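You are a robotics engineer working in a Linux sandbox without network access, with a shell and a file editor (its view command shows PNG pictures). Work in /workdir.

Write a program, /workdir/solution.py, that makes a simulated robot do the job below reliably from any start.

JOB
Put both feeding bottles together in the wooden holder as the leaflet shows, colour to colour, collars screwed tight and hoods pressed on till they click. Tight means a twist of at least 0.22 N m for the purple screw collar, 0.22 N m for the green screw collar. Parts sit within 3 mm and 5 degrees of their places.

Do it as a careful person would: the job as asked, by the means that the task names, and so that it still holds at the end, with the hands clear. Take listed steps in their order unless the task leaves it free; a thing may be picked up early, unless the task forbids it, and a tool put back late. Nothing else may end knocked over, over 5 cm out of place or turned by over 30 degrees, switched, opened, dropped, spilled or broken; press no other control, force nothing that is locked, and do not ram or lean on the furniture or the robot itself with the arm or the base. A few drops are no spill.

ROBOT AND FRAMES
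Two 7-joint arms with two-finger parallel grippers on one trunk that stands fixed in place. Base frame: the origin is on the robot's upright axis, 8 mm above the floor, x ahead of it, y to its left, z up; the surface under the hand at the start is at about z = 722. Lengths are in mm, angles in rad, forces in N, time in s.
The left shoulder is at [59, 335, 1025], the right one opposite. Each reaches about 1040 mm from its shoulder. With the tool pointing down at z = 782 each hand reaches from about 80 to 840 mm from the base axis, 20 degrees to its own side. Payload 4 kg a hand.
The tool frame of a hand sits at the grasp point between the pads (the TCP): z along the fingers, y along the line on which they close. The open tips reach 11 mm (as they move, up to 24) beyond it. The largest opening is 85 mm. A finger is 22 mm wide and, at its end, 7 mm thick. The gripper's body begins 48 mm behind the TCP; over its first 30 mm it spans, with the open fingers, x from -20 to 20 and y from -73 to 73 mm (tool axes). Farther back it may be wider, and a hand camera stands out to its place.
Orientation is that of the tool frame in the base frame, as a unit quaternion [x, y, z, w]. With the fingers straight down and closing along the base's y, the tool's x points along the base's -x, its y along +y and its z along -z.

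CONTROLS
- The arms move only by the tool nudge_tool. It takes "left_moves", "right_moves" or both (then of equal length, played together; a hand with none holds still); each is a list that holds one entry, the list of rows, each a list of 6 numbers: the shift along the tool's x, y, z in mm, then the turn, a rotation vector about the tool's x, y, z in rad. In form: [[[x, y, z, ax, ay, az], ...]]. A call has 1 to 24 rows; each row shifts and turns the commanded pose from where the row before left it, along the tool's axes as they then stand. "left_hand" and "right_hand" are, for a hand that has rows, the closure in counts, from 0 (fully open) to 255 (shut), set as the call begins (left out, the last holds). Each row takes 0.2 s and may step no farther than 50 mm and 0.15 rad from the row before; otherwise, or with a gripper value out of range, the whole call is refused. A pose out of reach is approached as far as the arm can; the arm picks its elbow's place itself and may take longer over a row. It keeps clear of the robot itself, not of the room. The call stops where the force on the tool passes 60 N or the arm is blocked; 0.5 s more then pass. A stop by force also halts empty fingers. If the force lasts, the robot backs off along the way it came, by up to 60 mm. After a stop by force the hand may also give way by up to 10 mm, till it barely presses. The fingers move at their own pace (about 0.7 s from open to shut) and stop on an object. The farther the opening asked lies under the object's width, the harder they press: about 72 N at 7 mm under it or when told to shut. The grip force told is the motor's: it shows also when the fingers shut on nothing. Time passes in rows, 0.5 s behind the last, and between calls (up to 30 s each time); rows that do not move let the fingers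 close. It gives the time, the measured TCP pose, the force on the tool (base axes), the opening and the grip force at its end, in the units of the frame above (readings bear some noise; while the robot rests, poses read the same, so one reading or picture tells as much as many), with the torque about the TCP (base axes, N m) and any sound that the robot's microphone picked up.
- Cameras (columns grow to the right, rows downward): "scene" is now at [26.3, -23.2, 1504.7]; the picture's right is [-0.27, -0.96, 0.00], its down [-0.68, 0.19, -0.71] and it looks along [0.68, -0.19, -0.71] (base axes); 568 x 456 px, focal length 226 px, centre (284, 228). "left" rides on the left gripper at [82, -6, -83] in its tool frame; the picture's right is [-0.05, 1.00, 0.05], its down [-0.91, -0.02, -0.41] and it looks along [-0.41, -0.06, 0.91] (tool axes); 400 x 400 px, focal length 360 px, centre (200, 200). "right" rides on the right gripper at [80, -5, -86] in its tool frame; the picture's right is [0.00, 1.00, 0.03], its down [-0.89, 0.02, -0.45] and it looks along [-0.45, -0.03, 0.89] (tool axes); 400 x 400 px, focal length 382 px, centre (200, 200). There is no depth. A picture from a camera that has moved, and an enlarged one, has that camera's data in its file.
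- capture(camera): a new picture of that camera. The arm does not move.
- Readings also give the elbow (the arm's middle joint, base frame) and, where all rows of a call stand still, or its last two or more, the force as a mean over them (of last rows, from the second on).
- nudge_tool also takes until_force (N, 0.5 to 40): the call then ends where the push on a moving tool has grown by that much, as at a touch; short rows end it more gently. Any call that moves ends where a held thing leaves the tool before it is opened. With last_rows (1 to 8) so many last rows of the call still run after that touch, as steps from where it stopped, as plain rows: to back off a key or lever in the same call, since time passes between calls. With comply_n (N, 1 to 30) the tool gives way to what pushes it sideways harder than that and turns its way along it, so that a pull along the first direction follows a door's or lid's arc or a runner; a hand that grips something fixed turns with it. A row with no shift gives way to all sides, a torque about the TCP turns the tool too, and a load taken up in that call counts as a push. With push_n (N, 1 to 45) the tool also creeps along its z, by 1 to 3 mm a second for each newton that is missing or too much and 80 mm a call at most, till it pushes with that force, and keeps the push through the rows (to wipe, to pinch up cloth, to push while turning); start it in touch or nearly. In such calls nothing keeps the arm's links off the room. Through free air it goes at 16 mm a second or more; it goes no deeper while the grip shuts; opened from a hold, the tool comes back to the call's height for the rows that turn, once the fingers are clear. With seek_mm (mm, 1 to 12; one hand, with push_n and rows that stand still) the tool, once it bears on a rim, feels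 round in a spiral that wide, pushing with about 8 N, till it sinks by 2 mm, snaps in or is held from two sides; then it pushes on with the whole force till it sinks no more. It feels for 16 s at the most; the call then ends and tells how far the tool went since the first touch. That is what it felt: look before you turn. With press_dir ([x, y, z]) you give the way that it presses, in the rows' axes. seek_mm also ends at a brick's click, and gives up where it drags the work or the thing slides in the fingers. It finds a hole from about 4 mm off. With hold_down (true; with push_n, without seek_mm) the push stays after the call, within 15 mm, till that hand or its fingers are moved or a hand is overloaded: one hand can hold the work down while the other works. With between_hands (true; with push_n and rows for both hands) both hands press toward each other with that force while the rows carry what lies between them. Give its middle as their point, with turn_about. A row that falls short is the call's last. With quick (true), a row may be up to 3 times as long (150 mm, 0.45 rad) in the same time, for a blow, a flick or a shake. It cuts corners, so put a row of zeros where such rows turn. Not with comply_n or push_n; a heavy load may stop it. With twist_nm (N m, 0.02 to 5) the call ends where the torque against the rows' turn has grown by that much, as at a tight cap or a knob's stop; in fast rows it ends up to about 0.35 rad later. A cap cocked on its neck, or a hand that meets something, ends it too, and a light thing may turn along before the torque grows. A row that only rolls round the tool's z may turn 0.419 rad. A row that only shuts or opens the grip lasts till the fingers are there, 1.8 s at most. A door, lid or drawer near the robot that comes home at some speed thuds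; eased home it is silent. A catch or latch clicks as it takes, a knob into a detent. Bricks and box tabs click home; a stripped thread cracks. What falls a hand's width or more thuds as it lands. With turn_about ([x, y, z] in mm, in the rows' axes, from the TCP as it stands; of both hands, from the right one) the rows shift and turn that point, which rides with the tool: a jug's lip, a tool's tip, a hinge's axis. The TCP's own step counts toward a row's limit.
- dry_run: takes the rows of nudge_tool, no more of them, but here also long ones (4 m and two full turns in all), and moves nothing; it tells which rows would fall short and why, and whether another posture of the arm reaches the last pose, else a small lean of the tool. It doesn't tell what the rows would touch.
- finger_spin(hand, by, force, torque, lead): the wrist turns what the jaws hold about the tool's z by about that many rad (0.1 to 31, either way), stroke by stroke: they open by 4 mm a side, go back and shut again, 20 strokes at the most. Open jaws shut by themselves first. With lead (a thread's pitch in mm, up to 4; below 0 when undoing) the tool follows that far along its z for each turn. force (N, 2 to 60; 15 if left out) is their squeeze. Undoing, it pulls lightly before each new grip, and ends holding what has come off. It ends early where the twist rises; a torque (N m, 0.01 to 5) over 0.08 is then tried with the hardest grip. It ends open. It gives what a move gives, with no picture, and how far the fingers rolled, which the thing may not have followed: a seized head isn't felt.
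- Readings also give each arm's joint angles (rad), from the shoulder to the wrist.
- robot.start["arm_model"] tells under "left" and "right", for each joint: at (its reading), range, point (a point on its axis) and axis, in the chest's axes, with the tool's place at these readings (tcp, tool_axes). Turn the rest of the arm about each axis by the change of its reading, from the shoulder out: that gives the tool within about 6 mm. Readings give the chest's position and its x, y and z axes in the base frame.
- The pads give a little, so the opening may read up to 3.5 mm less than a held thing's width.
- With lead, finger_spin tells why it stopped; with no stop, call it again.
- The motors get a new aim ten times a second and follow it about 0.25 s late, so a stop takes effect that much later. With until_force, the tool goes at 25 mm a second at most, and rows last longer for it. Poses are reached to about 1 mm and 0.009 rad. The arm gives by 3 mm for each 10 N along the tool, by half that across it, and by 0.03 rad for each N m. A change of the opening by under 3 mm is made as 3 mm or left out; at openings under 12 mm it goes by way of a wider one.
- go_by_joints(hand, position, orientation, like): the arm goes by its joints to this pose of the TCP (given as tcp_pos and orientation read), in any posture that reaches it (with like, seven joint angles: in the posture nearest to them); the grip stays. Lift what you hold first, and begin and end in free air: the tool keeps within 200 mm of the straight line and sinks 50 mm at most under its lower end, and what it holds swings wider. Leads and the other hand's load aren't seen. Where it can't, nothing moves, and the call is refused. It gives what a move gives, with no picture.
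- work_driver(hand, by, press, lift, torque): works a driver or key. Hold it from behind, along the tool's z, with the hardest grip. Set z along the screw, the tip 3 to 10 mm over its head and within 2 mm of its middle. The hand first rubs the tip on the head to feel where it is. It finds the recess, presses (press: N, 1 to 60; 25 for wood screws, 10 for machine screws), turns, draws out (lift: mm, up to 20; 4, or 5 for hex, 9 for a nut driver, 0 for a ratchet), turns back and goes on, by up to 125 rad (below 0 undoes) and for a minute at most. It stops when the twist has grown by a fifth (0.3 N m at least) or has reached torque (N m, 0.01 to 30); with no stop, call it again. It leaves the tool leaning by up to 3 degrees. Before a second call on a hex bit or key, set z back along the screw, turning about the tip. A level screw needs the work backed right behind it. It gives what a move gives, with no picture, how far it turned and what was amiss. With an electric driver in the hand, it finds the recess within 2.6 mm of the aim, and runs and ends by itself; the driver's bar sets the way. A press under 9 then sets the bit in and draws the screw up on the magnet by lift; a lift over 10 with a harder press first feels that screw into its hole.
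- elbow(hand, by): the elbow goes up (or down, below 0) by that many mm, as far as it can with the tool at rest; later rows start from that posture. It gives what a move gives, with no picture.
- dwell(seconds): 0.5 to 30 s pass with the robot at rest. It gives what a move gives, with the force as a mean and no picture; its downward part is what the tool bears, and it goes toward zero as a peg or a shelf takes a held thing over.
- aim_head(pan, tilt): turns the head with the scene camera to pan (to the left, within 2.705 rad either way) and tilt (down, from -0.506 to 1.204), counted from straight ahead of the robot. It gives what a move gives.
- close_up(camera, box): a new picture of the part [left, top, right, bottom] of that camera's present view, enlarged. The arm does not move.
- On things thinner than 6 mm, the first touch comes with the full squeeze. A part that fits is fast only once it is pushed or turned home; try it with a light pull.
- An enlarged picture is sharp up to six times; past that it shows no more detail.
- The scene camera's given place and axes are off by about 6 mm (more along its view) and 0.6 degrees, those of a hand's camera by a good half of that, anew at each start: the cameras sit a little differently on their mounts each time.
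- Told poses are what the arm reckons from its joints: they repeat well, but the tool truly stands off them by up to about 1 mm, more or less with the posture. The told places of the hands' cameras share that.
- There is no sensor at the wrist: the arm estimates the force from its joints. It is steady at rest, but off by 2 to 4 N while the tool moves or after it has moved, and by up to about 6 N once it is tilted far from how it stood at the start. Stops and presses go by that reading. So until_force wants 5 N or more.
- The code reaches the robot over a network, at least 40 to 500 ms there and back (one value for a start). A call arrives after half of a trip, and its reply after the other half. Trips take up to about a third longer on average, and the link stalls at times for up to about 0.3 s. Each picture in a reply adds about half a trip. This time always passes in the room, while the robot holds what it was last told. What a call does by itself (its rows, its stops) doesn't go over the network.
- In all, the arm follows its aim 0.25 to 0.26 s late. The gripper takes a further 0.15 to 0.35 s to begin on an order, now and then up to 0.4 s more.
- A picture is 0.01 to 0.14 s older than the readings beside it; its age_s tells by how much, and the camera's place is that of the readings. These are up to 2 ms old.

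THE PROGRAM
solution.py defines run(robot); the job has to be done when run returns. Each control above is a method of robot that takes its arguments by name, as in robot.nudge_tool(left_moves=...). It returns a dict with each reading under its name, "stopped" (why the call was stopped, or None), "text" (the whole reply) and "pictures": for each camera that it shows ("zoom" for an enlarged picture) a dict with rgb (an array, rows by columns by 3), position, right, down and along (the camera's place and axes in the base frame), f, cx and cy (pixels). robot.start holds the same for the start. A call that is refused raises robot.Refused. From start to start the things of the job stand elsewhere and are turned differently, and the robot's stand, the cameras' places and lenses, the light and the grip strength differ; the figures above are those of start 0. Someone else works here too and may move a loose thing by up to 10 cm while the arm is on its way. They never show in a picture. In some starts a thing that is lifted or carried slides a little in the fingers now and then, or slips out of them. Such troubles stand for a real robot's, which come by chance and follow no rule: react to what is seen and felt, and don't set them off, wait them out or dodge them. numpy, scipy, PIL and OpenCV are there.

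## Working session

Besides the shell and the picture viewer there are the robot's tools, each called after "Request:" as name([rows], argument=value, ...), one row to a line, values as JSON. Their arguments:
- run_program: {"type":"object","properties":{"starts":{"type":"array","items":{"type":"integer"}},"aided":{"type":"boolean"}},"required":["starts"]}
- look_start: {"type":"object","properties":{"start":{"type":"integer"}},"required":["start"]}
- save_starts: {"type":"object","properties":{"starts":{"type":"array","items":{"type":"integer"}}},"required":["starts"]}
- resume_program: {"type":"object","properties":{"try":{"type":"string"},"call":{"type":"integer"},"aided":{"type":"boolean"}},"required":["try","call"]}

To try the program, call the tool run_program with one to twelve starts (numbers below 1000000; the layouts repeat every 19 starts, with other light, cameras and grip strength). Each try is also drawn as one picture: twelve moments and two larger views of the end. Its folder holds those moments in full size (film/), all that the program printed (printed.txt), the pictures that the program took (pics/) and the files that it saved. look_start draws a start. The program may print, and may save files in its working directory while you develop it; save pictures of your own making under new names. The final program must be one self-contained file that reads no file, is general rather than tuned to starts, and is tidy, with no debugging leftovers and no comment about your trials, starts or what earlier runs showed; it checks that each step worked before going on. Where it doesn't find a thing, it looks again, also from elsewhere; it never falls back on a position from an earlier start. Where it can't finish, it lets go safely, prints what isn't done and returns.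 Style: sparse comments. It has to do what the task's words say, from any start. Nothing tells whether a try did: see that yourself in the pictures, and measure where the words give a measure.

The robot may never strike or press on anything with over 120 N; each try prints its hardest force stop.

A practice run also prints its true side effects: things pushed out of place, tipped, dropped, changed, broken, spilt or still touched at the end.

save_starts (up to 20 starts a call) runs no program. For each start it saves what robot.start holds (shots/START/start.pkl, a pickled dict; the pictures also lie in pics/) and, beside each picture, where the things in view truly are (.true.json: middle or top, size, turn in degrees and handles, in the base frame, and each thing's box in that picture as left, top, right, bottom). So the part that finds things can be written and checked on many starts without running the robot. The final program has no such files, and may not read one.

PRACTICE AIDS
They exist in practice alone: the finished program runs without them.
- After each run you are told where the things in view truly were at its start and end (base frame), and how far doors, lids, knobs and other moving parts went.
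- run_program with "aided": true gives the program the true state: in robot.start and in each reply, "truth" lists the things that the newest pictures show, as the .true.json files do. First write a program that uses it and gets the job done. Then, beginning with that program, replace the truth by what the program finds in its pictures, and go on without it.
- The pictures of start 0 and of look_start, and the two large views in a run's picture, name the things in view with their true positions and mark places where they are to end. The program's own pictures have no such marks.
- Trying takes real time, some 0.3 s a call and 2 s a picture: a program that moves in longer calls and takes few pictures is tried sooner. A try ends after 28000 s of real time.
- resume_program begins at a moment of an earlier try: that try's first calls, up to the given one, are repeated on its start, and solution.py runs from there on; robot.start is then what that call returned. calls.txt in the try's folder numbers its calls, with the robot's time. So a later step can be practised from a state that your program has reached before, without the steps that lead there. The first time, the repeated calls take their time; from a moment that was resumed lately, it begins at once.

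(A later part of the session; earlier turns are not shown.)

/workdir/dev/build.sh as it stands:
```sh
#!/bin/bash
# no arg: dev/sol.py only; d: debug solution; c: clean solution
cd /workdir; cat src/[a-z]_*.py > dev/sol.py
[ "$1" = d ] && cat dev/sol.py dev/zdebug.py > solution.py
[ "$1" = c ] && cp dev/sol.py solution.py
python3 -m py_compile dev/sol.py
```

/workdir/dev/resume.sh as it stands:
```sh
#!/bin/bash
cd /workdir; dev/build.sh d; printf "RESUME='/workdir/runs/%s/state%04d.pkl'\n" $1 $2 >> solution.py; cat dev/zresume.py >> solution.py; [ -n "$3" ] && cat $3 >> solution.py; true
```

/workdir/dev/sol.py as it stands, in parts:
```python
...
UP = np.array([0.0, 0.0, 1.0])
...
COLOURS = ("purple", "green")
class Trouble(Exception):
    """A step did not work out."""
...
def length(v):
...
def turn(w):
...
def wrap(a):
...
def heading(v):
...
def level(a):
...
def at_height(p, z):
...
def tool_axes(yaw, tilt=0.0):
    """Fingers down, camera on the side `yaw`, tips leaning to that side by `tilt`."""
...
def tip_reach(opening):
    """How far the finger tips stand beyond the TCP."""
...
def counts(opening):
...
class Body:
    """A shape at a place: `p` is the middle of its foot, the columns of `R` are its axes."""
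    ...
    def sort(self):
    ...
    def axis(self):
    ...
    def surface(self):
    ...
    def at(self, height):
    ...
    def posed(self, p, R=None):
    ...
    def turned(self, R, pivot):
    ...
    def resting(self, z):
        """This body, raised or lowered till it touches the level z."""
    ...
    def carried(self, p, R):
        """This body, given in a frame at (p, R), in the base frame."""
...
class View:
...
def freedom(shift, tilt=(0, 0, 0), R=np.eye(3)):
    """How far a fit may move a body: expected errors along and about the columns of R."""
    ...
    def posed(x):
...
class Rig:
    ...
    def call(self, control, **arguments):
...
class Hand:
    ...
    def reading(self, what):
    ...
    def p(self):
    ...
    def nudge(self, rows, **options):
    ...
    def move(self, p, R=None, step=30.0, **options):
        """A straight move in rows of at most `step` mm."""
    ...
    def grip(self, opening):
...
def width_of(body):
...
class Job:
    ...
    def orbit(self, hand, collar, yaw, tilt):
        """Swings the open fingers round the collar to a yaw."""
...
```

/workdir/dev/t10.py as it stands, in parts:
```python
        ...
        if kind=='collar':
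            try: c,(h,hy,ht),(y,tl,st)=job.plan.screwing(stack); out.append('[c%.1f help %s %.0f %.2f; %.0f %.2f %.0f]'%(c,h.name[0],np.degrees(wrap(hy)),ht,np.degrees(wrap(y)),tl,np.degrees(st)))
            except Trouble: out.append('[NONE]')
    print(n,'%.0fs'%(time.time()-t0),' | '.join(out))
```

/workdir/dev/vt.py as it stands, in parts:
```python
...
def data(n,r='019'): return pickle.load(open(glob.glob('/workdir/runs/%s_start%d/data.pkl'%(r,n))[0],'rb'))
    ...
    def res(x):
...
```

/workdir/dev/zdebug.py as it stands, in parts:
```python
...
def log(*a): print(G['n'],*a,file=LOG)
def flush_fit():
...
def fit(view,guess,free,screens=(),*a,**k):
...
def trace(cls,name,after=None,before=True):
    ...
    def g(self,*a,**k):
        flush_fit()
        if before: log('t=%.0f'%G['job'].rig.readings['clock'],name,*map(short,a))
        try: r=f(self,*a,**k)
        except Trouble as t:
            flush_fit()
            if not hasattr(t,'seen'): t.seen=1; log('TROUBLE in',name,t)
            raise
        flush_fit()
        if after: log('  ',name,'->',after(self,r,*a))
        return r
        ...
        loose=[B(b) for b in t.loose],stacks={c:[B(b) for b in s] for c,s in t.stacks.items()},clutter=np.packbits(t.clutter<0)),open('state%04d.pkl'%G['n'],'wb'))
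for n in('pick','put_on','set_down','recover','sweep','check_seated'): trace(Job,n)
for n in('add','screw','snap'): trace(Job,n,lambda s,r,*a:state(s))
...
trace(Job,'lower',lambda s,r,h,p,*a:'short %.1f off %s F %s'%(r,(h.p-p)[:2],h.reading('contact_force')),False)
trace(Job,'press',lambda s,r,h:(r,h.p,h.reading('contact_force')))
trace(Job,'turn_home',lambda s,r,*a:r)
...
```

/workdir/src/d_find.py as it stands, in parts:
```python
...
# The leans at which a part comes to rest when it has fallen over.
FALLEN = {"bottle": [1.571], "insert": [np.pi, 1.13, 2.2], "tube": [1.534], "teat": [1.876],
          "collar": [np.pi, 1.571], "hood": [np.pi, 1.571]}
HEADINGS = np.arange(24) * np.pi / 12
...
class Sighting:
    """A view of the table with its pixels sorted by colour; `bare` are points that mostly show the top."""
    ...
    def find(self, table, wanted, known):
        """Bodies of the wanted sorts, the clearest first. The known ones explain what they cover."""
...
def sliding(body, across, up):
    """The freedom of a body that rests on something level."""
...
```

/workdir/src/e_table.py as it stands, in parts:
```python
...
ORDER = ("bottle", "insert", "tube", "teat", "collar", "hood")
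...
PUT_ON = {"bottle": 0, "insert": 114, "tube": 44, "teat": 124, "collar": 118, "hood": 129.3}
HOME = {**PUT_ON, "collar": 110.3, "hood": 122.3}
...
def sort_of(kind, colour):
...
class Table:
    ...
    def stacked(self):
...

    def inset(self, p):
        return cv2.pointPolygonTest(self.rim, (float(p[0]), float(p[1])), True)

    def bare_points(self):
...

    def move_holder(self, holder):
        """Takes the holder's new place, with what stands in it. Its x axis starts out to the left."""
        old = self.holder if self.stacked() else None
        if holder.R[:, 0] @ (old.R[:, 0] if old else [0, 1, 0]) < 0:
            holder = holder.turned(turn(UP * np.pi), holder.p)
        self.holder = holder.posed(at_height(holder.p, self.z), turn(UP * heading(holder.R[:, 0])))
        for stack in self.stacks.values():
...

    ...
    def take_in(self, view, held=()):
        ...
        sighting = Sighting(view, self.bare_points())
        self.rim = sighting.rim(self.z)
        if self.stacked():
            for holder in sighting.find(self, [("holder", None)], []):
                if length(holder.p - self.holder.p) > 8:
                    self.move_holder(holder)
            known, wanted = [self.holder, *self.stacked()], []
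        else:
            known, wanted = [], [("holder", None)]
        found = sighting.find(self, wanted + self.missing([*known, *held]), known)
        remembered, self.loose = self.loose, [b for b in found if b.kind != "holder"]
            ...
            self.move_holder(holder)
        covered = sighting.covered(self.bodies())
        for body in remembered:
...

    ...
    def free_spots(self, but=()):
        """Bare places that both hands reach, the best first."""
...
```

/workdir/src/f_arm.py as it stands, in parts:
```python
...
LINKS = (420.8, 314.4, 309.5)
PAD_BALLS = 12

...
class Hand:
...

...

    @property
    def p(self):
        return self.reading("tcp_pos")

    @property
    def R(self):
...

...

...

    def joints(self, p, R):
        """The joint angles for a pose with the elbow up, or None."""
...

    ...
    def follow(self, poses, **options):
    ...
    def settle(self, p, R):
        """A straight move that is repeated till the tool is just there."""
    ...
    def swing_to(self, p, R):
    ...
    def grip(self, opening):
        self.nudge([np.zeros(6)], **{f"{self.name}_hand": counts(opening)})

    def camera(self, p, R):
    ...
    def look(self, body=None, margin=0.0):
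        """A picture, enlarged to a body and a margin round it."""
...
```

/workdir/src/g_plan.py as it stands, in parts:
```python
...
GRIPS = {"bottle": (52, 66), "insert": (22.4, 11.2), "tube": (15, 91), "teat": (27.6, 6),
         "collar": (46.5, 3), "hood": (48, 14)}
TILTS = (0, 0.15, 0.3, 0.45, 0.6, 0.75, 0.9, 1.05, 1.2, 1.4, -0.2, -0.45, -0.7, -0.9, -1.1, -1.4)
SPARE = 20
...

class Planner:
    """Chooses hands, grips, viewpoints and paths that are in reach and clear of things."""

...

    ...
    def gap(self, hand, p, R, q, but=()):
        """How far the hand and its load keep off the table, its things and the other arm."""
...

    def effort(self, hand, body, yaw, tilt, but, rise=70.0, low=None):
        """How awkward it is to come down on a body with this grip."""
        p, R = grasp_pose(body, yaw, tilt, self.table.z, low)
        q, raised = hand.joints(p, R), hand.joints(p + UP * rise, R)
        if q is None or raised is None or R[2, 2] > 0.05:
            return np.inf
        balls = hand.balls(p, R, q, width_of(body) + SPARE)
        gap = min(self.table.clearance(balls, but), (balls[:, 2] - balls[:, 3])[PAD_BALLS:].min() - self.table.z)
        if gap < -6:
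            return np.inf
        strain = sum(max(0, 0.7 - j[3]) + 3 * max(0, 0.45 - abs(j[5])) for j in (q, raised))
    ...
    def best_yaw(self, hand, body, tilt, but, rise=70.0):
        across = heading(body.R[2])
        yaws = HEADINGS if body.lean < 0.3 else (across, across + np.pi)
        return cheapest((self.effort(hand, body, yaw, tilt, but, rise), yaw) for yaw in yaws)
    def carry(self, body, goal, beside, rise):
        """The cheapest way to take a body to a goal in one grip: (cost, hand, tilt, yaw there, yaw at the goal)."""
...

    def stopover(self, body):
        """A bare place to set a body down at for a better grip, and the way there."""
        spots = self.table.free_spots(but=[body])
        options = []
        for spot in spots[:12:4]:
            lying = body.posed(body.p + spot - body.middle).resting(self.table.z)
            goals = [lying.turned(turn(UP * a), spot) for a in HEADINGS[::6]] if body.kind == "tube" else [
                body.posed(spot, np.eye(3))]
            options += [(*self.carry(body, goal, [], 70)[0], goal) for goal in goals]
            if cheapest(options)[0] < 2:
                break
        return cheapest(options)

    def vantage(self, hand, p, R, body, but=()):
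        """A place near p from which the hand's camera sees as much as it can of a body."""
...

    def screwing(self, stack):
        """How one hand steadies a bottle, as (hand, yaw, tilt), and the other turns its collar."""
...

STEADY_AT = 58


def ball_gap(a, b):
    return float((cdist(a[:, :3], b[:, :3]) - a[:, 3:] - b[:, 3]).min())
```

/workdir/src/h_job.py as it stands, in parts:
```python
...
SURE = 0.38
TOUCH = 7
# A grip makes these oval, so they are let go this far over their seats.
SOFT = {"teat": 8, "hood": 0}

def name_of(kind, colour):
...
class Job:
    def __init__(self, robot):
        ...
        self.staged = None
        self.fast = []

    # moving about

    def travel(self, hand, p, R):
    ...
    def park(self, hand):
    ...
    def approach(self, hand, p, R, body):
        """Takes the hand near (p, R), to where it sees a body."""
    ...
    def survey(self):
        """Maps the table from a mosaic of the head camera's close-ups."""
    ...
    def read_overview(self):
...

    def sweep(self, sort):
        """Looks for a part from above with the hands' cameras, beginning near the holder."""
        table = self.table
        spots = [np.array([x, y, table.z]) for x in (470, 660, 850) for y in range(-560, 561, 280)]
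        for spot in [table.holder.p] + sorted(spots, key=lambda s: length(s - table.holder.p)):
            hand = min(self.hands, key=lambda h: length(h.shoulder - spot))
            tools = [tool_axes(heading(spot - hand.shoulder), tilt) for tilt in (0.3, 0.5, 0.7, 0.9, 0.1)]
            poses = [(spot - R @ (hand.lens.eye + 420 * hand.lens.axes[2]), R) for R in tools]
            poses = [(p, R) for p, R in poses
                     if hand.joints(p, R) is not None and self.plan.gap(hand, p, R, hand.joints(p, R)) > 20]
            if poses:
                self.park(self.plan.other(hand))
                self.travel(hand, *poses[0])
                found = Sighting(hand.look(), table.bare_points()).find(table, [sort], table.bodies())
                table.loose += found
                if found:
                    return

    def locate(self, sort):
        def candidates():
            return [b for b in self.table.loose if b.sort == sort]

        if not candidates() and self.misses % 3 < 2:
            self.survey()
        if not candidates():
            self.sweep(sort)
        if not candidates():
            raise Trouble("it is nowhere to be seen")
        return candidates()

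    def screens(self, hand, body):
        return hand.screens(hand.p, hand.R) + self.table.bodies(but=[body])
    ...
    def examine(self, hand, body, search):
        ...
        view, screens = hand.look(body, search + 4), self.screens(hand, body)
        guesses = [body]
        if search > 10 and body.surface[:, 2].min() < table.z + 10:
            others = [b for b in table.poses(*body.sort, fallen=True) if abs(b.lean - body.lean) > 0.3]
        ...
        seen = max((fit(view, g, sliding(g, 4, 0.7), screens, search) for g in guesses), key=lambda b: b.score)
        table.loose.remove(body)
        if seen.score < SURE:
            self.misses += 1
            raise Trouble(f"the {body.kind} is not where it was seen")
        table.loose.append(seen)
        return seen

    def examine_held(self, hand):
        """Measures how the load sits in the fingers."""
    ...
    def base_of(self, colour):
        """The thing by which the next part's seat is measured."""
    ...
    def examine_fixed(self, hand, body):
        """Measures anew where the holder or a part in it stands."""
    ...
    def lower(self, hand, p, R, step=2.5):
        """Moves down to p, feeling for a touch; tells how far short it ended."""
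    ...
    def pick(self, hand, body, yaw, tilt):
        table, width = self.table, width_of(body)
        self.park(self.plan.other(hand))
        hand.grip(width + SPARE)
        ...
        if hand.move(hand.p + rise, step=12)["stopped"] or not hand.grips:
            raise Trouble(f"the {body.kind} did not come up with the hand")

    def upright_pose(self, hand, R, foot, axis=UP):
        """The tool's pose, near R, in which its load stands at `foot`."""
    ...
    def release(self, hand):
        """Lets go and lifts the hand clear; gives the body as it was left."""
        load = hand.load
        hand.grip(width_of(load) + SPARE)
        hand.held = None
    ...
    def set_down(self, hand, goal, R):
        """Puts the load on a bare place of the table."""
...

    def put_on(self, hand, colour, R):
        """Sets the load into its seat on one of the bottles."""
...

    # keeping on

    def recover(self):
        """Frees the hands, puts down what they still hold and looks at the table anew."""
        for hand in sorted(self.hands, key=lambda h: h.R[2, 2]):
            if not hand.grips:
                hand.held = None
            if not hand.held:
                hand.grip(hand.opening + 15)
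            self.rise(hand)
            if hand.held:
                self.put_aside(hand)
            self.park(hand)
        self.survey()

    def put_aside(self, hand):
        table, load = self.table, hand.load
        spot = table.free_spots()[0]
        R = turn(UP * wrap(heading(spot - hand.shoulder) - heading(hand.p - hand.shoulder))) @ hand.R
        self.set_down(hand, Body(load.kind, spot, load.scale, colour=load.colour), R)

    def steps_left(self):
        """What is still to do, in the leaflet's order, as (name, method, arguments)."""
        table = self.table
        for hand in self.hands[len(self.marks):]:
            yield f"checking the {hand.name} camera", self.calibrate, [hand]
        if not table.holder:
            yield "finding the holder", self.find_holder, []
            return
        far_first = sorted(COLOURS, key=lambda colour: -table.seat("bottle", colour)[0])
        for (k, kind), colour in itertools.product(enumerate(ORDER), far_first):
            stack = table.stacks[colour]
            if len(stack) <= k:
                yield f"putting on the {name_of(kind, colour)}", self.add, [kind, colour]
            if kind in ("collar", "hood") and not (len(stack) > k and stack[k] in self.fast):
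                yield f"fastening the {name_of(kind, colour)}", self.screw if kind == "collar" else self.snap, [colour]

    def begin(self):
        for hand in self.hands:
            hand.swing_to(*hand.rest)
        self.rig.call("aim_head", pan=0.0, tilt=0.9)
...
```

```bash
cd /workdir && grep -n "" runs/023_start0/calls.txt | tail -3; cat > dev/x2.py <<'EOF'
def run(robot):
    job=Job(robot); t=job.table; hand=job.hands[1]; rig=job.rig
    collar=t.stacks['purple'][-1]; collar.p=np.array([677.5,-243.5,838.4])
    def T():
        tr=rig.call('capture',camera='right')['truth']; out=[]
        for n in('holder','bottle','collar'):
            c=[o for o in tr if n in o['name'].split()[-1]]
            if c:
                o=min(c,key=lambda o:length(np.array(o['centre'][:2])-collar.p[:2])); out.append((n[0],o['centre'],o['yaw'],o['tilt']))
        return out
    def push(F,off=np.zeros(3)):
        for i in range(12):
            f=hand.reading('contact_force')[2]
            if abs(f-F)<3 and length((collar.p+off-hand.p)[:2])<1.2: break
            hand.move(hand.p+at_height(.8*(collar.p+off-hand.p),np.clip((f-F)*.28,-7,7)))
    def regrip():
        push(0); hand.grip(width_of(collar)+12); job.orbit(hand,collar,heading(collar.p-hand.shoulder)+1,0); hand.grip(0)
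    for F in (0,48,25):
        tau=.2+F*.006; res=[]
        for k in range(12):
            if k%4==0: regrip()
            push(F); hand.nudge([[0,0,0,0,0,-.012]])
            r=hand.nudge([[0,0,0,0,0,.03]]*7,twist_nm=tau); s=r['stopped'] or ''
            res.append('%.2f%s'%(tau,'*'+s[15] if 'torque' in s else ' '+s[:30])); tau=max(.03,tau+(.05 if s else -.05))
        log('F',F,res,T())
    push(0); hand.grip(70)
EOF
cp runs/022_start0/state0316.pkl runs/023_start0/state0612.pkl; dev/resume.sh 023_start0 612 dev/x2.py
cd dev; python3 - <<'EOF'
from vt import *
for n in range(19,27):
    T=data(n)['scene']['truth']; h=T[0]; print(n,h['centre'],h['yaw'],[(o['name'][:6],o['centre'][:2]) for o in T if o['name'] in('tube stand','leaflet')], np.array([o['centre'][:2] for o in T[1:13]]).min(0),np.array([o['centre'][:2] for o in T[1:13]]).max(0))
EOF
```

```text
610:610 780.7 s dwell
611:611 781.8 s dwell
612:612 781.9 s capture
19 [661.0, -291.0, 740.0] -108.0 [] [ 493. -547.] [711. 230.]
20 [652.0, -223.0, 741.0] 103.0 [] [ 462. -485.] [846. 347.]
21 [701.0, -307.0, 751.0] 97.0 [] [ 466. -537.] [783. 346.]
22 [540.0, -209.0, 749.0] -89.0 [] [ 384. -508.] [795. 230.]
23 [688.0, -16.0, 756.0] 12.0 [] [ 488. -371.] [776. 350.]
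24 [577.0, -165.0, 755.0] -96.0 [] [ 436. -475.] [826. 255.]
25 [605.0, -58.0, 740.0] -171.0 [('tube s', [629.0, 425.0])] [ 463. -316.] [718. 461.]
26 [710.0, -30.0, 748.0] 74.0 [] [ 482. -529.] [874. 216.]
```

Request:
resume_program(try="023_start0", call=612, aided=true)

```text
start 0: the program ran to its end; ended at 1078 s after 266 calls; force stops 0; side effects: none; picture: runs/024_start0/film.png
truly, at the start (base frame, mm): bottle holder middle [661.0, -291.0, 740.0], turned -108.0 degrees; purple feeding bottle middle [708.0, -120.0, 781.0], turned -160.0 degrees; vent insert middle [692.0, -547.0, 732.0], turned -44.0 degrees; vent tube middle [711.0, 200.0, 776.0], turned -41.0 degrees; latex teat middle [582.0, -2.0, 745.0], turned -78.0 degrees; green feeding bottle middle [604.0, 222.0, 781.0], turned -10.0 degrees; vent insert middle [531.0, -200.0, 732.0], turned 100.0 degrees; vent tube middle [703.0, 153.0, 776.0], turned 67.0 degrees; latex teat middle [690.0, -6.0, 745.0], turned -16.0 degrees; purple screw collar middle [535.0, 230.0, 732.0], turned -81.0 degrees; purple bottle hood middle [526.0, -506.0, 748.0], turned 28.0 degrees; green screw collar middle [581.0, 115.0, 732.0], turned 89.0 degrees; green bottle hood middle [493.0, 96.0, 748.0], turned -167.0 degrees; tube stand middle [707.0, 177.0, 740.0], turned -99.0 degrees
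truly, at the end (base frame, mm): bottle holder middle [662.0, -290.0, 740.0], turned -109.0 degrees; purple feeding bottle middle [677.0, -245.0, 791.0], turned 122.0 degrees; vent tube middle [677.0, -245.0, 823.0], turned -146.0 degrees; latex teat middle [620.0, 60.0, 745.0], turned -91.0 degrees; green feeding bottle middle [647.0, -336.0, 791.0], turned -55.0 degrees; vent insert middle [677.0, -245.0, 851.0], turned 40.0 degrees; vent tube middle [646.0, -336.0, 823.0], turned 7.0 degrees; latex teat middle [647.0, -336.0, 873.0], turned -46.0 degrees; purple screw collar middle [677.0, -245.0, 847.0], turned 66.0 degrees; purple bottle hood middle [526.0, -506.0, 748.0], turned 28.0 degrees; green screw collar middle [581.0, 115.0, 732.0], turned 89.0 degrees; green bottle hood middle [493.0, 96.0, 748.0], turned -167.0 degrees; leaflet middle [957.0, -227.0, 855.0], turned -77.0 degrees; tube stand middle [706.0, 175.0, 740.0], turned -100.0 degrees
```

```bash
cd /workdir && grep " F " runs/024_start0/log.txt | grep -v grip | cut -c1-420
```

```text
659 F 0 ['0.20 ', '0.15 ', '0.10 ', '0.05*3', '0.10 ', '0.05*5', '0.10 ', '0.05*3', '0.10*4', '0.15 ', '0.10*7', '0.15 '] [('h', [662.0, -290.0, 740.0], -108.0, 0), ('b', [676.0, -245.0, 791.0], -39.0, 0), ('c', [676.0, -245.0, 847.0], -95.0, 0)]
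780 F 48 ['0.49*3', '0.54 ', '0.49*6', '0.54 ', '0.49 ', '0.44*7', '0.49*5', '0.54 ', '0.49*5', '0.54 ', '0.49 ', '0.44 '] [('h', [663.0, -290.0, 740.0], -109.0, 0), ('b', [679.0, -245.0, 790.0], -147.0, 0), ('c', [679.0, -245.0, 847.0], 157.0, 0)]
871 F 25 ['0.35 ', '0.30*3', '0.35 ', '0.30 ', '0.25*3', '0.30 ', '0.25*3', '0.30*6', '0.35 ', '0.30 ', '0.25*3', '0.30 '] [('h', [662.0, -290.0, 740.0], -109.0, 0), ('b', [678.0, -244.0, 790.0], 122.0, 0), ('c', [678.0, -244.0, 847.0], 66.0, 0)]
```

```bash
cd /workdir
python3 - <<'EOF'
import re
def sub(path, old, new):
    s=open(path).read(); assert s.count(old)==1,(path,old,s.count(old)); open(path,'w').write(s.replace(old,new))
def between(path, a, b, new):
    s=open(path).read(); i=s.index(a); j=s.index(b,i) if b else len(s); open(path,'w').write(s[:i]+new+s[j:])
open('dev/ed.py','w').write('''def sub(path, old, new):
    path='/workdir/src/'+path if '/' not in path else path
    s=open(path).read(); assert s.count(old)==1,(path,old,s.count(old)); open(path,'w').write(s.replace(old,new))
def between(path, a, b, new):
    path='/workdir/src/'+path if '/' not in path else path
    s=open(path).read(); assert s.count(a)==1,(a,s.count(a)); i=s.index(a); j=s.index(b,i+1) if b else len(s); open(path,'w').write(s[:i]+new+s[j:])
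''')
P='src/g_plan.py'
between(P,'TILTS = (','class Planner','''STEADY_AT = 58
TILTS = (0, 0.15, 0.3, 0.45, 0.6, 0.75, 0.9, 1.05, 1.2, 1.4, 1.9, 2.1, 2.4,
         -0.2, -0.45, -0.7, -0.9, -1.1, -1.4, -1.9, -2.1, -2.4)
SPARE = 20


def width_of(body, tilt=0.0):
    return (GRIPS[body.kind][0] if abs(tilt) < 1.7 else 2 * body.shape.radius) * body.scale


def grasp_pose(body, yaw, tilt, floor, low=None):
    """The tool's pose for a grip across the body's axis; yaw and tilt count in the body's frame."""
    R = body.R @ tool_axes(yaw, tilt)
    corner = np.sign(tilt) * PAD * (R[:, 0] - np.cos(2 * tilt) * body.R @ level(yaw))
    tip = body.at(low or GRIPS[body.kind][1]) + corner if abs(tilt) < 1.7 else body.middle + 6 * R[:, 2]
    tip[2] = max(tip[2], floor + 2 + PAD * abs(R[2, 0]))
    return tip - R[:, 2] * tip_reach(width_of(body, tilt)), R


def cheapest(options):
    return min(options, key=lambda option: option[0])


def ball_gap(a, b):
    return float((cdist(a[:, :3], b[:, :3]) - a[:, 3:] - b[:, 3]).min())


''')
between(P,'        p, R = grasp_pose(body, yaw, tilt, self.table.z, low)\n        q, raised','        gap = min(self','''        p, R = grasp_pose(body, yaw, tilt, self.table.z, low)
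        if R[2, 2] > 0.05:
            return np.inf
        q, raised = hand.joints(p, R), hand.joints(p + UP * rise, R)
        if q is None or raised is None:
            return np.inf
        balls = hand.balls(p, R, q, width_of(body, tilt) + SPARE)
''')
sub(P,"yaws = HEADINGS if body.lean < 0.3 else","yaws = HEADINGS if abs(body.axis[2]) > 0.95 else")
between(P,'    def stopover','    def vantage','''    def stopover(self, body):
        """A bare place to set a body down at for a better grip, and the way there."""
        lies = body.kind == "tube" or body.lean > 2.1
        rest = body.posed(body.p, turn([0, FALLEN[body.kind][0] * lies, 0]))
        options = []
        for spot in self.table.free_spots(but=[body])[:12:4]:
            there = rest.posed(rest.p + spot - rest.middle).resting(self.table.z)
            goals = [there.turned(turn(UP * a), spot) for a in (HEADINGS[::3] if lies else [0])]
            options += [(*self.carry(body, goal, [], 70)[0], goal) for goal in goals]
            if cheapest(options)[0] < 2 + 2 * lies:
                break
        return cheapest(options)

''')
between(P,'    def screwing',None,'''    def screwing(self, stack, steadied):
        """How a collar is turned, as (hand, first yaw, tilt, stroke), and the other hand's (yaw, tilt) at the bottle."""
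        bottle, collar = (b.posed(b.p, np.eye(3)) for b in (stack[0], stack[-1]))

        def grips(hand, body, tilt, rise, low=None):
            for yaw in HEADINGS:
                cost = self.effort(hand, body, yaw, tilt, stack, rise, low)
                p, R = grasp_pose(body, yaw, tilt, self.table.z, low)
                yield cost, (yaw, tilt), hand.balls(p, R, hand.joints(p, R), width_of(body) + 12) if cost < 12 else None

        def crowding(balls, others):
            return 0 if balls is None or others is None else max(0, 15 - ball_gap(balls, others)) ** 2 / 15

        options = [(np.inf,)]
        for hand in self.hands:
            holds = [(15 * steadied, None, None)]
            for tilt in (1.25, 1.4, 1.5) if steadied else ():
                holds += [g for g in grips(self.other(hand), bottle, tilt, 130, STEADY_AT) if g[0] < 12]
            for tilt in (0, 0.15, 0.3, 0.45, 0.6, 0.75):
                turns = list(grips(hand, collar, tilt, 65))
                for cost, hold, holding in holds:
                    costs = [c + crowding(balls, holding) for c, _, balls in turns]
                    for steps in range(2, 4 if hold else 19):
                        worst = np.max([np.roll(costs, k) for k in range(steps + 1)], axis=0)
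                        options.append((cost + worst.min() + 2 * tilt + 10 / steps,
                                        (hand, HEADINGS[np.argmin(worst)], tilt, HEADINGS[steps]), hold))
        if not np.isfinite(cheapest(options)[0]):
            raise Trouble("the collar is out of reach")
        return cheapest(options)[1:]

    def reach_for(self, body, beside):
        """The handiest way to come down on a body: (hand, yaw, tilt)."""
        cost, hand, tilt, yaw, _ = self.carry(body, body, beside, 70, beside)[0]
        if not np.isfinite(cost):
            raise Trouble(f"the {body.kind} is out of reach")
        return hand, yaw, tilt
''')
between(P,'    def reach_for',None,'''    def reach_for(self, body, beside):
        """The handiest way to come down on a body: (hand, yaw, tilt)."""
        options = []
        for hand, tilt in itertools.product(self.hands, TILTS[:7]):
            cost, yaw = self.best_yaw(hand, body, tilt, beside)
            options.append((cost + tilt, hand, yaw, tilt))
        if not np.isfinite(cheapest(options)[0]):
            raise Trouble(f"the {body.kind} is out of reach")
        return cheapest(options)[1:]
''')
A='src/f_arm.py'
sub(A,'PAD_BALLS = 12','PAD = 11\nPAD_BALLS = 12')
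sub(A,'''    def joints(self, p, R):''','''    @property
    def load_tilt(self):
        return float(np.arctan2(self.held.axis[0], -self.held.axis[2]))

    def joints(self, p, R):''')
sub(A,'''        self.nudge([np.zeros(6)], **{f"{self.name}_hand": counts(opening)})
''','''        self.nudge([np.zeros(6)] * 3, **{f"{self.name}_hand": counts(opening)})

    def press(self, force):
        """Pushes straight down with a force, or till something snaps. Gives the way back and whether it did."""
        start, idle = self.p, self.reading("contact_force")[2]
        back, missing, snapped = np.zeros(3), force, False
        while missing > 3 and back[2] < 28 and not snapped:
            step = at_height(0.8 * (start - self.p), -min(0.26 * missing, 4.5))
            reply = self.move(self.p + step)
            if reply["stopped"]:
                raise Trouble(f"the {self.name} hand was stopped as it pressed")
            back -= step
            missing = force + idle - self.reading("contact_force")[2]
            snapped = any(sound in str(reply.get("heard")) for sound in ("snap", "click"))
        return back, snapped
''')
sub('src/d_find.py','''FALLEN = {"bottle": [1.571], "insert": [np.pi, 1.13, 2.2], "tube": [1.534], "teat": [1.876],
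          "collar": [np.pi, 1.571], "hood": [np.pi, 1.571]}''','''FALLEN = {"bottle": [1.571], "insert": [1.13, 2.2, np.pi], "tube": [1.534], "teat": [1.876],
          "collar": [1.571, np.pi], "hood": [1.571, np.pi]}''')
T='src/e_table.py'
between(T,'        if self.stacked():\n            for holder in sighting','        covered = sighting.covered','''        for holder in sighting.find(self, [("holder", None)], []):
            if not self.stacked() or length(holder.p - self.holder.p) > 8:
                self.move_holder(holder)
        remembered, self.loose = self.loose, [b for b in self.loose if self.perched(b)]
        known = self.bodies(but=[self.stand])
        self.loose += sighting.find(self, self.missing([*known, *held]), known)
''')
sub(T,'''    def inset(self, p):''','''    def perched(self, body):
        return body.surface[:, 2].min() > self.z + 15

    def inset(self, p):''')
J='src/h_job.py'
sub(J,'''        self.fast = []

''','''        self.doubtful = None
        self.turned, self.fast = [], []

''')
between(J,'    def sweep','    def screens','''    def sweep(self, sort):
        """Looks for a thing from above with the hands' cameras, beginning near the holder."""
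        table = self.table
        first = table.holder.p if table.holder else np.array([600, -140, table.z])
        spots = [np.array([x, y, table.z]) for x in (470, 660, 850) for y in range(-560, 561, 280)]
        for spot in sorted([first, *spots], key=lambda s: length(s - first)):
            hand = min(self.hands, key=lambda h: length(h.shoulder - spot))
            tools = [tool_axes(heading(spot - hand.shoulder), tilt) for tilt in (0.3, 0.5, 0.7, 0.9, 0.1)]
            poses = [(spot - R @ (hand.lens.eye + 420 * hand.lens.axes[2]), R) for R in tools]
            for pose in self.plan.clear_poses(hand, poses, 20)[:1]:
                self.park(self.plan.other(hand))
                self.travel(hand, *pose)
                for body in Sighting(hand.look(), table.bare_points()).find(table, [sort], table.bodies()):
                    return body
        raise Trouble(f"the {sort[0]} is nowhere to be seen")

    def find_holder(self):
        self.table.move_holder(self.sweep(("holder", None)))

    def locate(self, sort):
        table = self.table
        if all(b.sort != sort for b in table.loose):
            self.survey()
        if self.misses >= 2:
            self.misses, table.loose = 0, [b for b in table.loose if b.sort != sort]
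        if all(b.sort != sort for b in table.loose):
            table.loose.append(self.sweep(sort))
        return [b for b in table.loose if b.sort == sort]

''')
sub(J,'''            poses = [(p, R) for p, R in poses
                     if hand.joints(p, R) is not None and self.plan.gap(hand, p, R, hand.joints(p, R)) > 35]
''','''            poses = self.plan.clear_poses(hand, poses, 35)
''')
sub(P,'''    def effort(self''','''    def clear_poses(self, hand, poses, gap):
        return [(p, R) for p, R in poses if (q := hand.joints(p, R)) is not None and self.gap(hand, p, R, q) > gap]

    def effort(self''')
between(J,'        guesses = [body]\n','        table.loose.remove(body)\n        if seen','''        seen = fit(view, body, sliding(body, 4, 0.7), screens, search)
        if search > 10 and not table.perched(body):
            for pose in table.poses(*body.sort, fallen=True):
                if abs(pose.axis[2]) > 0.99 or seen.score < 0.55 or body.lean > 0.3:
                    guess = pose.posed(pose.p + at_height(body.middle - pose.middle, 0))
                    other = fit(view, guess, sliding(guess, 4, 0.7), screens, search)
                    seen = other if other.score > seen.score + 0.02 else seen
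''')
sub(J,'''        table.loose.append(seen)
        return seen''','''        table.loose.append(seen)
        self.staged = seen if body is self.staged else None
        return seen''')
sub(J,'''        table, width = self.table, width_of(body)
''','''        table, width = self.table, width_of(body, tilt)
''')
sub(J,'''            raise Trouble(f"the {body.kind} did not come up with the hand")
''','''            raise Trouble(f"the {body.kind} did not come up with the hand")
        self.misses = 0
''')
sub(J,'hand.grip(width_of(load) + SPARE)','hand.grip(width_of(load, hand.load_tilt) + SPARE)')
between(J,'    def put_on','    # keeping on','''    def put_on(self, hand, colour):
        """Sets the load into its seat on one of the bottles."""
        table, kind = self.table, hand.held.kind
        stack, seat, rim = table.stacks[colour], table.seat(kind, colour), table.rim_of(colour)
        cost, yaw = self.plan.best_yaw(hand, hand.held.posed(seat, np.eye(3)), hand.load_tilt, stack, rim + 45 - seat[2])
        if not np.isfinite(cost):
            raise Trouble("its seat is out of reach with this grip")
        R, self.doubtful = tool_axes(yaw, hand.load_tilt), colour
        for _ in range(4):
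            p, R = self.upright_pose(hand, R, at_height(seat, rim + 22))
            self.approach(hand, p, R, self.base_of(colour))
            self.examine_fixed(hand, self.base_of(colour))
            self.examine_held(hand)
            seat = table.seat(kind, colour)
            p, R = self.upright_pose(hand, hand.R, seat)
            self.travel(hand, p + UP * (rim + 20 - seat[2]), R)
            hand.settle(p + UP * (rim + 5 - seat[2]), R)
            if self.lower(hand, p + UP * SOFT.get(kind, -1), R) < 3.5:
                break
            hand.move(p + UP * (rim + 22 - seat[2]), step=10)
        else:
            raise Trouble(f"the {kind} does not go into its seat")
        if not hand.grips:
            raise Trouble(f"the {kind} has slipped out of the fingers")
        stack.append(self.release(hand).posed(seat, np.eye(3)))
        if not self.seated(hand, colour):
            raise Trouble(f"the {kind} is not in its seat")
        self.doubtful = None

    def seated(self, hand, colour):
        """Looks whether the newest part of a bottle is in its seat; if not, it counts as loose again."""
        table, stack = self.table, self.table.stacks[colour]
        part = stack[-1]
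        self.approach(hand, hand.p, hand.R, part)
        table.loose = [b for b in table.loose if b.sort != part.sort or not table.perched(b)]
        view, screens = hand.look(part, 12), self.screens(hand, part)
        home, put_on = (table.seat(part.kind, colour, heights) for heights in (HOME, PUT_ON))
        seen = max((fit(view, part.posed(seat), freedom((1.5, 1.5, 2), (0.04, 0.04, 0)), screens, search)
                    for seat in (home, put_on) for search in (0, 8)), key=lambda b: b.score)
        aside = length((seen.top - home)[:2])
        if seen.score > 0.85 * SURE and seen.lean < 0.08 and aside < 3.5 and -4 < seen.p[2] - home[2] and \\
                seen.p[2] < put_on[2] + 2.5:
            part.p = at_height(seen.middle, np.clip(seen.p[2], home[2], put_on[2]))
            return True
        stack.pop()
        table.loose += [seen] if seen.score > SURE else []
        return False

    def review(self, colour):
        """Finds out how far a bottle has really got."""
        table, stack = self.table, self.table.stacks[colour]
        for kind in ORDER[len(stack):][:1]:
            stack.append(Body(kind, table.seat(kind, colour), table.scale, colour=sort_of(kind, colour)[1]))
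        while stack:
            hand, yaw, tilt = self.plan.reach_for(stack[-1], stack + [b for b in table.loose if table.perched(b)])
            p, R = grasp_pose(stack[-1], yaw, tilt, table.z)
            self.park(self.plan.other(hand))
            self.approach(hand, p + UP * 70, R, stack[-1])
            if self.seated(hand, colour):
                break
        self.doubtful = None
        self.read_overview()

    def add(self, kind, colour):
        """Fetches a part and puts it on its bottle, with stops on the table where it has to be gripped anew."""
        table = self.table
        for hand in self.hands:
            if hand.held:
                return self.put_on(hand, colour)
        for _ in range(4):
            bodies = self.locate(sort_of(kind, colour))
            seat, stack = table.seat(kind, colour), table.stacks[colour]
            side = np.sign(seat[1] - table.holder.p[1])
            body = max(bodies, key=lambda b: side * b.p[1] + 2000 * (b is self.staged or table.perched(b)))
            rise = table.rim_of(colour) + 45 - seat[2]
            (cost, hand, tilt, yaw, _), apart = self.plan.carry(body, body.posed(seat, np.eye(3)), stack, rise)
            if cost < apart + 0.6 or (np.isfinite(cost) and (kind == "tube" or body is self.staged)):
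                self.pick(hand, body, yaw, tilt)
                return self.put_on(hand, colour)
            cost, hand, tilt, yaw, goal_yaw, goal = self.plan.stopover(body)
            if not np.isfinite(cost):
                break
            self.pick(hand, body, yaw, tilt)
            self.set_down(hand, goal, goal.R @ tool_axes(goal_yaw, tilt))
            self.staged = table.loose[-1]
        raise Trouble(f"the {kind} is out of reach")

    def enclose(self, hand, part, sight, yaw, tilt, rise, low=None):
        """Brings the open fingers down round a part of a bottle, aiming by another part of it."""
        hand.grip(width_of(part) + 16)
        p, R = grasp_pose(part, yaw, tilt, self.table.z, low)
        self.approach(hand, p + UP * rise, R, sight)
        self.examine_fixed(hand, sight)
        part.p = at_height(sight.p, part.p[2])
        p, R = grasp_pose(part, yaw, tilt, self.table.z, low)
        hand.settle(at_height(p, hand.p[2]), R)
        if self.lower(hand, p, R, 5) > 3:
            raise Trouble(f"the fingers met something beside the {part.kind}")
        hand.settle(p, R)

    def screw(self, colour):
        """Screws a collar tight. If pressing does not keep the bottle still, the other hand holds it next time."""
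        table, stack = self.table, self.table.stacks[colour]
        bottle, collar = stack[0], stack[-1]
        home = table.seat("collar", colour, HOME)[2]
        (hand, yaw, tilt, stroke), hold = self.plan.screwing(stack, collar in self.turned)
        helper, self.doubtful = self.plan.other(hand), colour
        self.park(hand if hold else helper)
        if hold:
            self.enclose(helper, bottle, collar, *hold, 130 * table.scale, STEADY_AT)
            helper.grip(width_of(bottle) - 8)
        self.enclose(hand, collar, collar, yaw - stroke / 2, tilt, 65)
        tight = self.turn_home(hand, collar, home, yaw, tilt, stroke)
        self.turned.append(collar)
        hand.move(hand.p + UP * 65, step=15)
        seated = self.seated(hand, colour)
        if hold:
            self.park(hand)
            helper.grip(width_of(bottle) + 16)
            helper.move(helper.p + UP * 130 * table.scale, step=15)
        if not (seated and tight and collar.p[2] < home + 2):
            raise Trouble("the collar has not come tight yet")
        self.fast.append(collar)
        self.doubtful = None

    def turn_home(self, hand, collar, home, yaw, tilt, stroke):
        """Runs the collar down stroke by stroke; tells whether it then holds a twist well over the one asked."""
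        def regrip():
            now = heading(np.cross(UP, hand.R[:, 1]))
            by = (yaw - now + 0.5) % (2 * np.pi) - 0.5
            yaws = np.linspace(now, now + by, int(abs(by) / 0.14) + 2)
            poses = [grasp_pose(collar, a, tilt, self.table.z) for a in yaws]
            if hand.follow(poses)["stopped"]:
                raise Trouble("the hand met something beside the collar")
            hand.move(*poses[-1])
            hand.grip(0)
            if abs(hand.opening - width_of(collar)) > 6:
                raise Trouble("the fingers missed the collar")

        def twist(by, step, torque):
            regrip()
            back, _ = hand.press(PUSH)
            p, R = hand.p, hand.R
            turns = [(turn(-UP * a), a) for a in np.linspace(0, by, int(by / step) + 2)[1:]]
            stopped = hand.follow([(collar.p + T @ (p - collar.p) - UP * lead * a, T @ R) for T, a in turns],
                                  twist_nm=torque)["stopped"]
            if not stopped:
                hand.move(hand.p + back)
                collar.p[2] = max(home, collar.p[2] - lead * by)
            hand.grip(width_of(collar) + 12)
            return "torque" in str(stopped)

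        lead = 0.5 * collar.scale
        to_go = (collar.p[2] - home) / lead + 2.5
        strokes = int(np.ceil(to_go / stroke))
        for _ in range(strokes):
            if twist(to_go / strokes, 0.14, 0.8):
                break
        # The torque reading is noisy, so the proof is a slow twist from a fresh grip.
        return any(twist(0.5, 0.03, 0.35 if collar in self.turned else 0.43) for _ in range(3))

    def snap(self, colour):
        """Presses a hood home with the shut finger tips."""
        table, stack = self.table, self.table.stacks[colour]
        hood, self.doubtful = stack[-1], colour
        hand, yaw, tilt = self.plan.reach_for(hood.posed(hood.p + UP * 30), stack)
        R = tool_axes(yaw, tilt)
        tip = R[:, 2] * tip_reach(0) - np.sign(tilt) * PAD * R[:, 0]
        self.park(self.plan.other(hand))
        self.approach(hand, hood.top - tip + UP * 30, R, hood)
        self.examine_fixed(hand, hood)
        hand.grip(0)
        hand.settle(hood.top - tip + UP * 12, R)
        home = table.seat("hood", colour, HOME)[2]
        top = hood.top + UP * (home - hood.p[2])
        self.lower(hand, top - tip, R)
        back, snapped = hand.press(PUSH)
        proud = (hand.p + tip - top)[2]
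        hand.move(hand.p + back + UP * 30, step=15)
        hand.grip(width_of(hood) + SPARE)
        if not (self.seated(hand, colour) and proud < (4.5 if snapped else 2.5)):
            raise Trouble("the hood has not clicked")
        self.fast.append(hood)
        self.doubtful = None

''')
sub(J,'TOUCH = 7\n','TOUCH = 7\nPUSH = 50\n')
sub(T,'''    def move_holder(''','''    def rim_of(self, colour):
        """The height that a part has to clear on its way to a seat."""
        return max(b.top[2] for b in [self.holder, *self.stacks[colour]])

    def move_holder(''')
between(J,'    # keeping on',None,'''    # keeping on

    def withdraw(self, keep):
        """Frees and parks the hands. Unless `keep`, they put down what they still hold."""
        for hand in sorted(self.hands, key=lambda h: h.R[2, 2]):
            if not hand.grips:
                hand.held = None
            if hand.reading("contact_force")[2] > 12:
                hand.move(hand.p + UP * 0.3 * hand.reading("contact_force")[2])
            if not hand.held:
                hand.grip(hand.opening + 15)
            self.rise(hand)
            if hand.held and not keep:
                self.put_aside(hand)
            self.park(hand)

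    def put_aside(self, hand):
        """Lowers the load onto a bare place, upright if the arm can, and lets go."""
        for spot, upright, a in itertools.product(self.table.free_spots()[:40:4], (True, False), (0, 0.8, -0.8)):
            R = turn(UP * (heading(spot - hand.shoulder) + a - heading(np.cross(UP, hand.R[:, 1])))) @ hand.R
            R = self.upright_pose(hand, R, spot)[1] if upright else R
            load = hand.held.carried(spot - R @ hand.held.middle, R).resting(spot[2])
            p = load.p - R @ hand.held.p
            if hand.joints(p, R) is not None and self.plan.clear_poses(hand, [(p + UP * 40, R)], 25):
                self.travel(hand, p + UP * 40, R)
                self.lower(hand, p - UP, R)
                return self.release(hand)
        raise Trouble(f"there is no place to put the {hand.held.kind} down")

    def recover(self, keep):
        self.withdraw(keep)
        self.survey()
        if self.doubtful and not any(hand.held for hand in self.hands):
            self.review(self.doubtful)

    def begin(self):
        self.rig.call("aim_head", pan=0.0, tilt=0.9)
        for hand in self.hands:
            hand.swing_to(*hand.rest)
        self.survey()

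    def steps_left(self):
        """What is still to do, in the leaflet's order, as (name, method, arguments)."""
        table = self.table
        if table.clutter is None:
            yield "looking over the table", self.begin, []
        for hand in self.hands[len(self.marks):]:
            yield f"checking the {hand.name} camera", self.calibrate, [hand]
        if not table.holder:
            yield "finding the holder", self.find_holder, []
        far_first = sorted(COLOURS, key=lambda colour: -table.seat("bottle", colour)[0]) if table.holder else COLOURS
        for (k, kind), colour in itertools.product(enumerate(ORDER), far_first):
            stack = table.stacks[colour]
            if len(stack) <= k:
                yield f"placing the {name_of(kind, colour)}", self.add, [kind, colour]
            if kind in ("collar", "hood") and not (len(stack) > k and stack[k] in self.fast):
                yield f"fastening the {name_of(kind, colour)}", self.screw if kind == "collar" else self.snap, [colour]

    def run(self):
        failures, upset = Counter(), False
        while (step := next(self.steps_left(), None)) and failures[step[0]] < 8:
            name, method, arguments = step
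            if upset and self.table.clutter is not None:
                method, arguments = self.recover, [failures[name] == 1]
            upset = not attempt(name, method, *arguments)
            failures[name] += upset
        any(attempt("drawing back", self.withdraw, False) for _ in range(3))
        left = [name for name, _, _ in self.steps_left()]
        print("Not done: " + ", ".join(left) if left else "Both bottles are put together.")


def attempt(name, method, *arguments):
    try:
        method(*arguments)
    except (Trouble, ArithmeticError, LookupError, ValueError, cv2.error) as trouble:
        print(f"While {name}: {trouble}")
        return False
    return True


def run(robot):
    Job(robot).run()
''')
D='dev/zdebug.py'
sub(D,"('pick','put_on','set_down','recover','sweep','check_seated')","('pick','put_on','set_down','recover','sweep','review','put_aside')")
sub(D,"trace(Job,'press',lambda s,r,h:(r,h.p,h.reading('contact_force')))","trace(Hand,'press',lambda s,r,f:(r,s.p,s.reading('contact_force')),False); trace(Job,'seated',lambda s,r,*a:r,False)")
sub(D,"""        except Trouble as t:
            flush_fit()
            if not hasattr(t,'seen'): t.seen=1; log('TROUBLE in',name,t)""","""        except Exception as t:
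            flush_fit()
            if not hasattr(t,'seen'): t.seen=1; log('TROUBLE in',name,t if isinstance(t,Trouble) else traceback.format_exc().replace('\\n',' | '))""")
sub('dev/t10.py',"""            try: c,(h,hy,ht),(y,tl,st)=job.plan.screwing(stack); out.append('[c%.1f help %s %.0f %.2f; %.0f %.2f %.0f]'%(c,h.name[0],np.degrees(wrap(hy)),ht,np.degrees(wrap(y)),tl,np.degrees(st)))
            except Trouble: out.append('[NONE]')""","""            for sd in(0,1): (h,y,tl,st),hold=job.plan.screwing(stack,sd); out.append('[%s %.2f %.0f %s]'%(h.name[0],tl,np.degrees(st),hold and hold[1]))""")
EOF
dev/build.sh d && cd dev && python3 t10.py | sed 's/.*te:[^|]*|//'
```

```text
 co:r 0.15 c0.2 | [r 0.00 270 None] | [r 0.00 45 1.4] | co:r 0.00 c0.0 | [r 0.00 270 None] | [r 0.00 45 1.4] | ho:r 0.00 c0.0 | ho:r 0.00 c0.0
 co:r 0.00 c0.1 | [r 0.00 270 None] | [r 0.00 45 1.5] | co:r 0.00 c0.0 | [r 0.00 270 None] | [r 0.00 45 1.4] | ho:VIA l 0.00 c0.0 | ho:r 0.00 c0.0
 co:r 0.00 c0.0 | [r 0.00 270 None] | [r 0.00 270 None] | co:r 0.00 c0.0 | [r 0.00 270 None] | [r 0.00 45 1.4] | ho:r 0.45 c0.5 | ho:r 0.30 c0.4
 co:r 0.00 c0.1 | [r 0.00 270 None] | [r 0.00 45 1.5] | co:r 0.15 c0.2 | [r 0.00 270 None] | [r 0.00 45 1.5] | ho:r 0.00 c0.0 | ho:r 0.00 c0.0
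 co:r 0.30 c0.6 | [r 0.45 105 None] | [r 0.45 45 1.25] | co:r 0.00 c0.1 | [r 0.00 270 None] | [r 0.00 45 1.4] | ho:l 0.30 c0.5 | ho:r 0.00 c0.1
 co:l 0.15 c0.2 | [r 0.00 270 None] | [r 0.00 45 1.4] | co:r 0.00 c0.0 | [r 0.00 270 None] | [r 0.00 45 1.4] | ho:l 0.15 c0.2 | ho:r 0.00 c0.0
 co:r 0.15 c0.2 | [r 0.00 270 None] | [r 0.00 45 1.4] | co:r 0.00 c0.0 | [r 0.00 270 None] | [r 0.00 45 1.5] | ho:l 0.15 c0.4 | ho:l 0.00 c0.0
 co:r 0.30 c0.4 | [l 0.30 105 None] | [r 0.45 45 1.25] | co:r 0.15 c0.2 | [r 0.00 270 None] | [r 0.00 45 1.5] | ho:r 0.30 c0.4 | ho:r 0.15 c0.4
```

```bash
cd /workdir && dev/lg 024 660 780 ">" | head -4
```

```text
663 grip -> right asked 0.0 got 44.5 F 70
673 > nudge_tool right stopped in row 3 (right hand): the torque grew by the amount asked; th [678.6, -244.1, 863.7] [-0.9, -0.6, 2.2]
685 > nudge_tool right stopped in row 6 (right hand): the torque grew by the amount asked; th [679.0, -242.9, 863.5] [-1.3, -1.1, 2.8]
707 grip -> right asked 0.0 got 44.5 F 70
```

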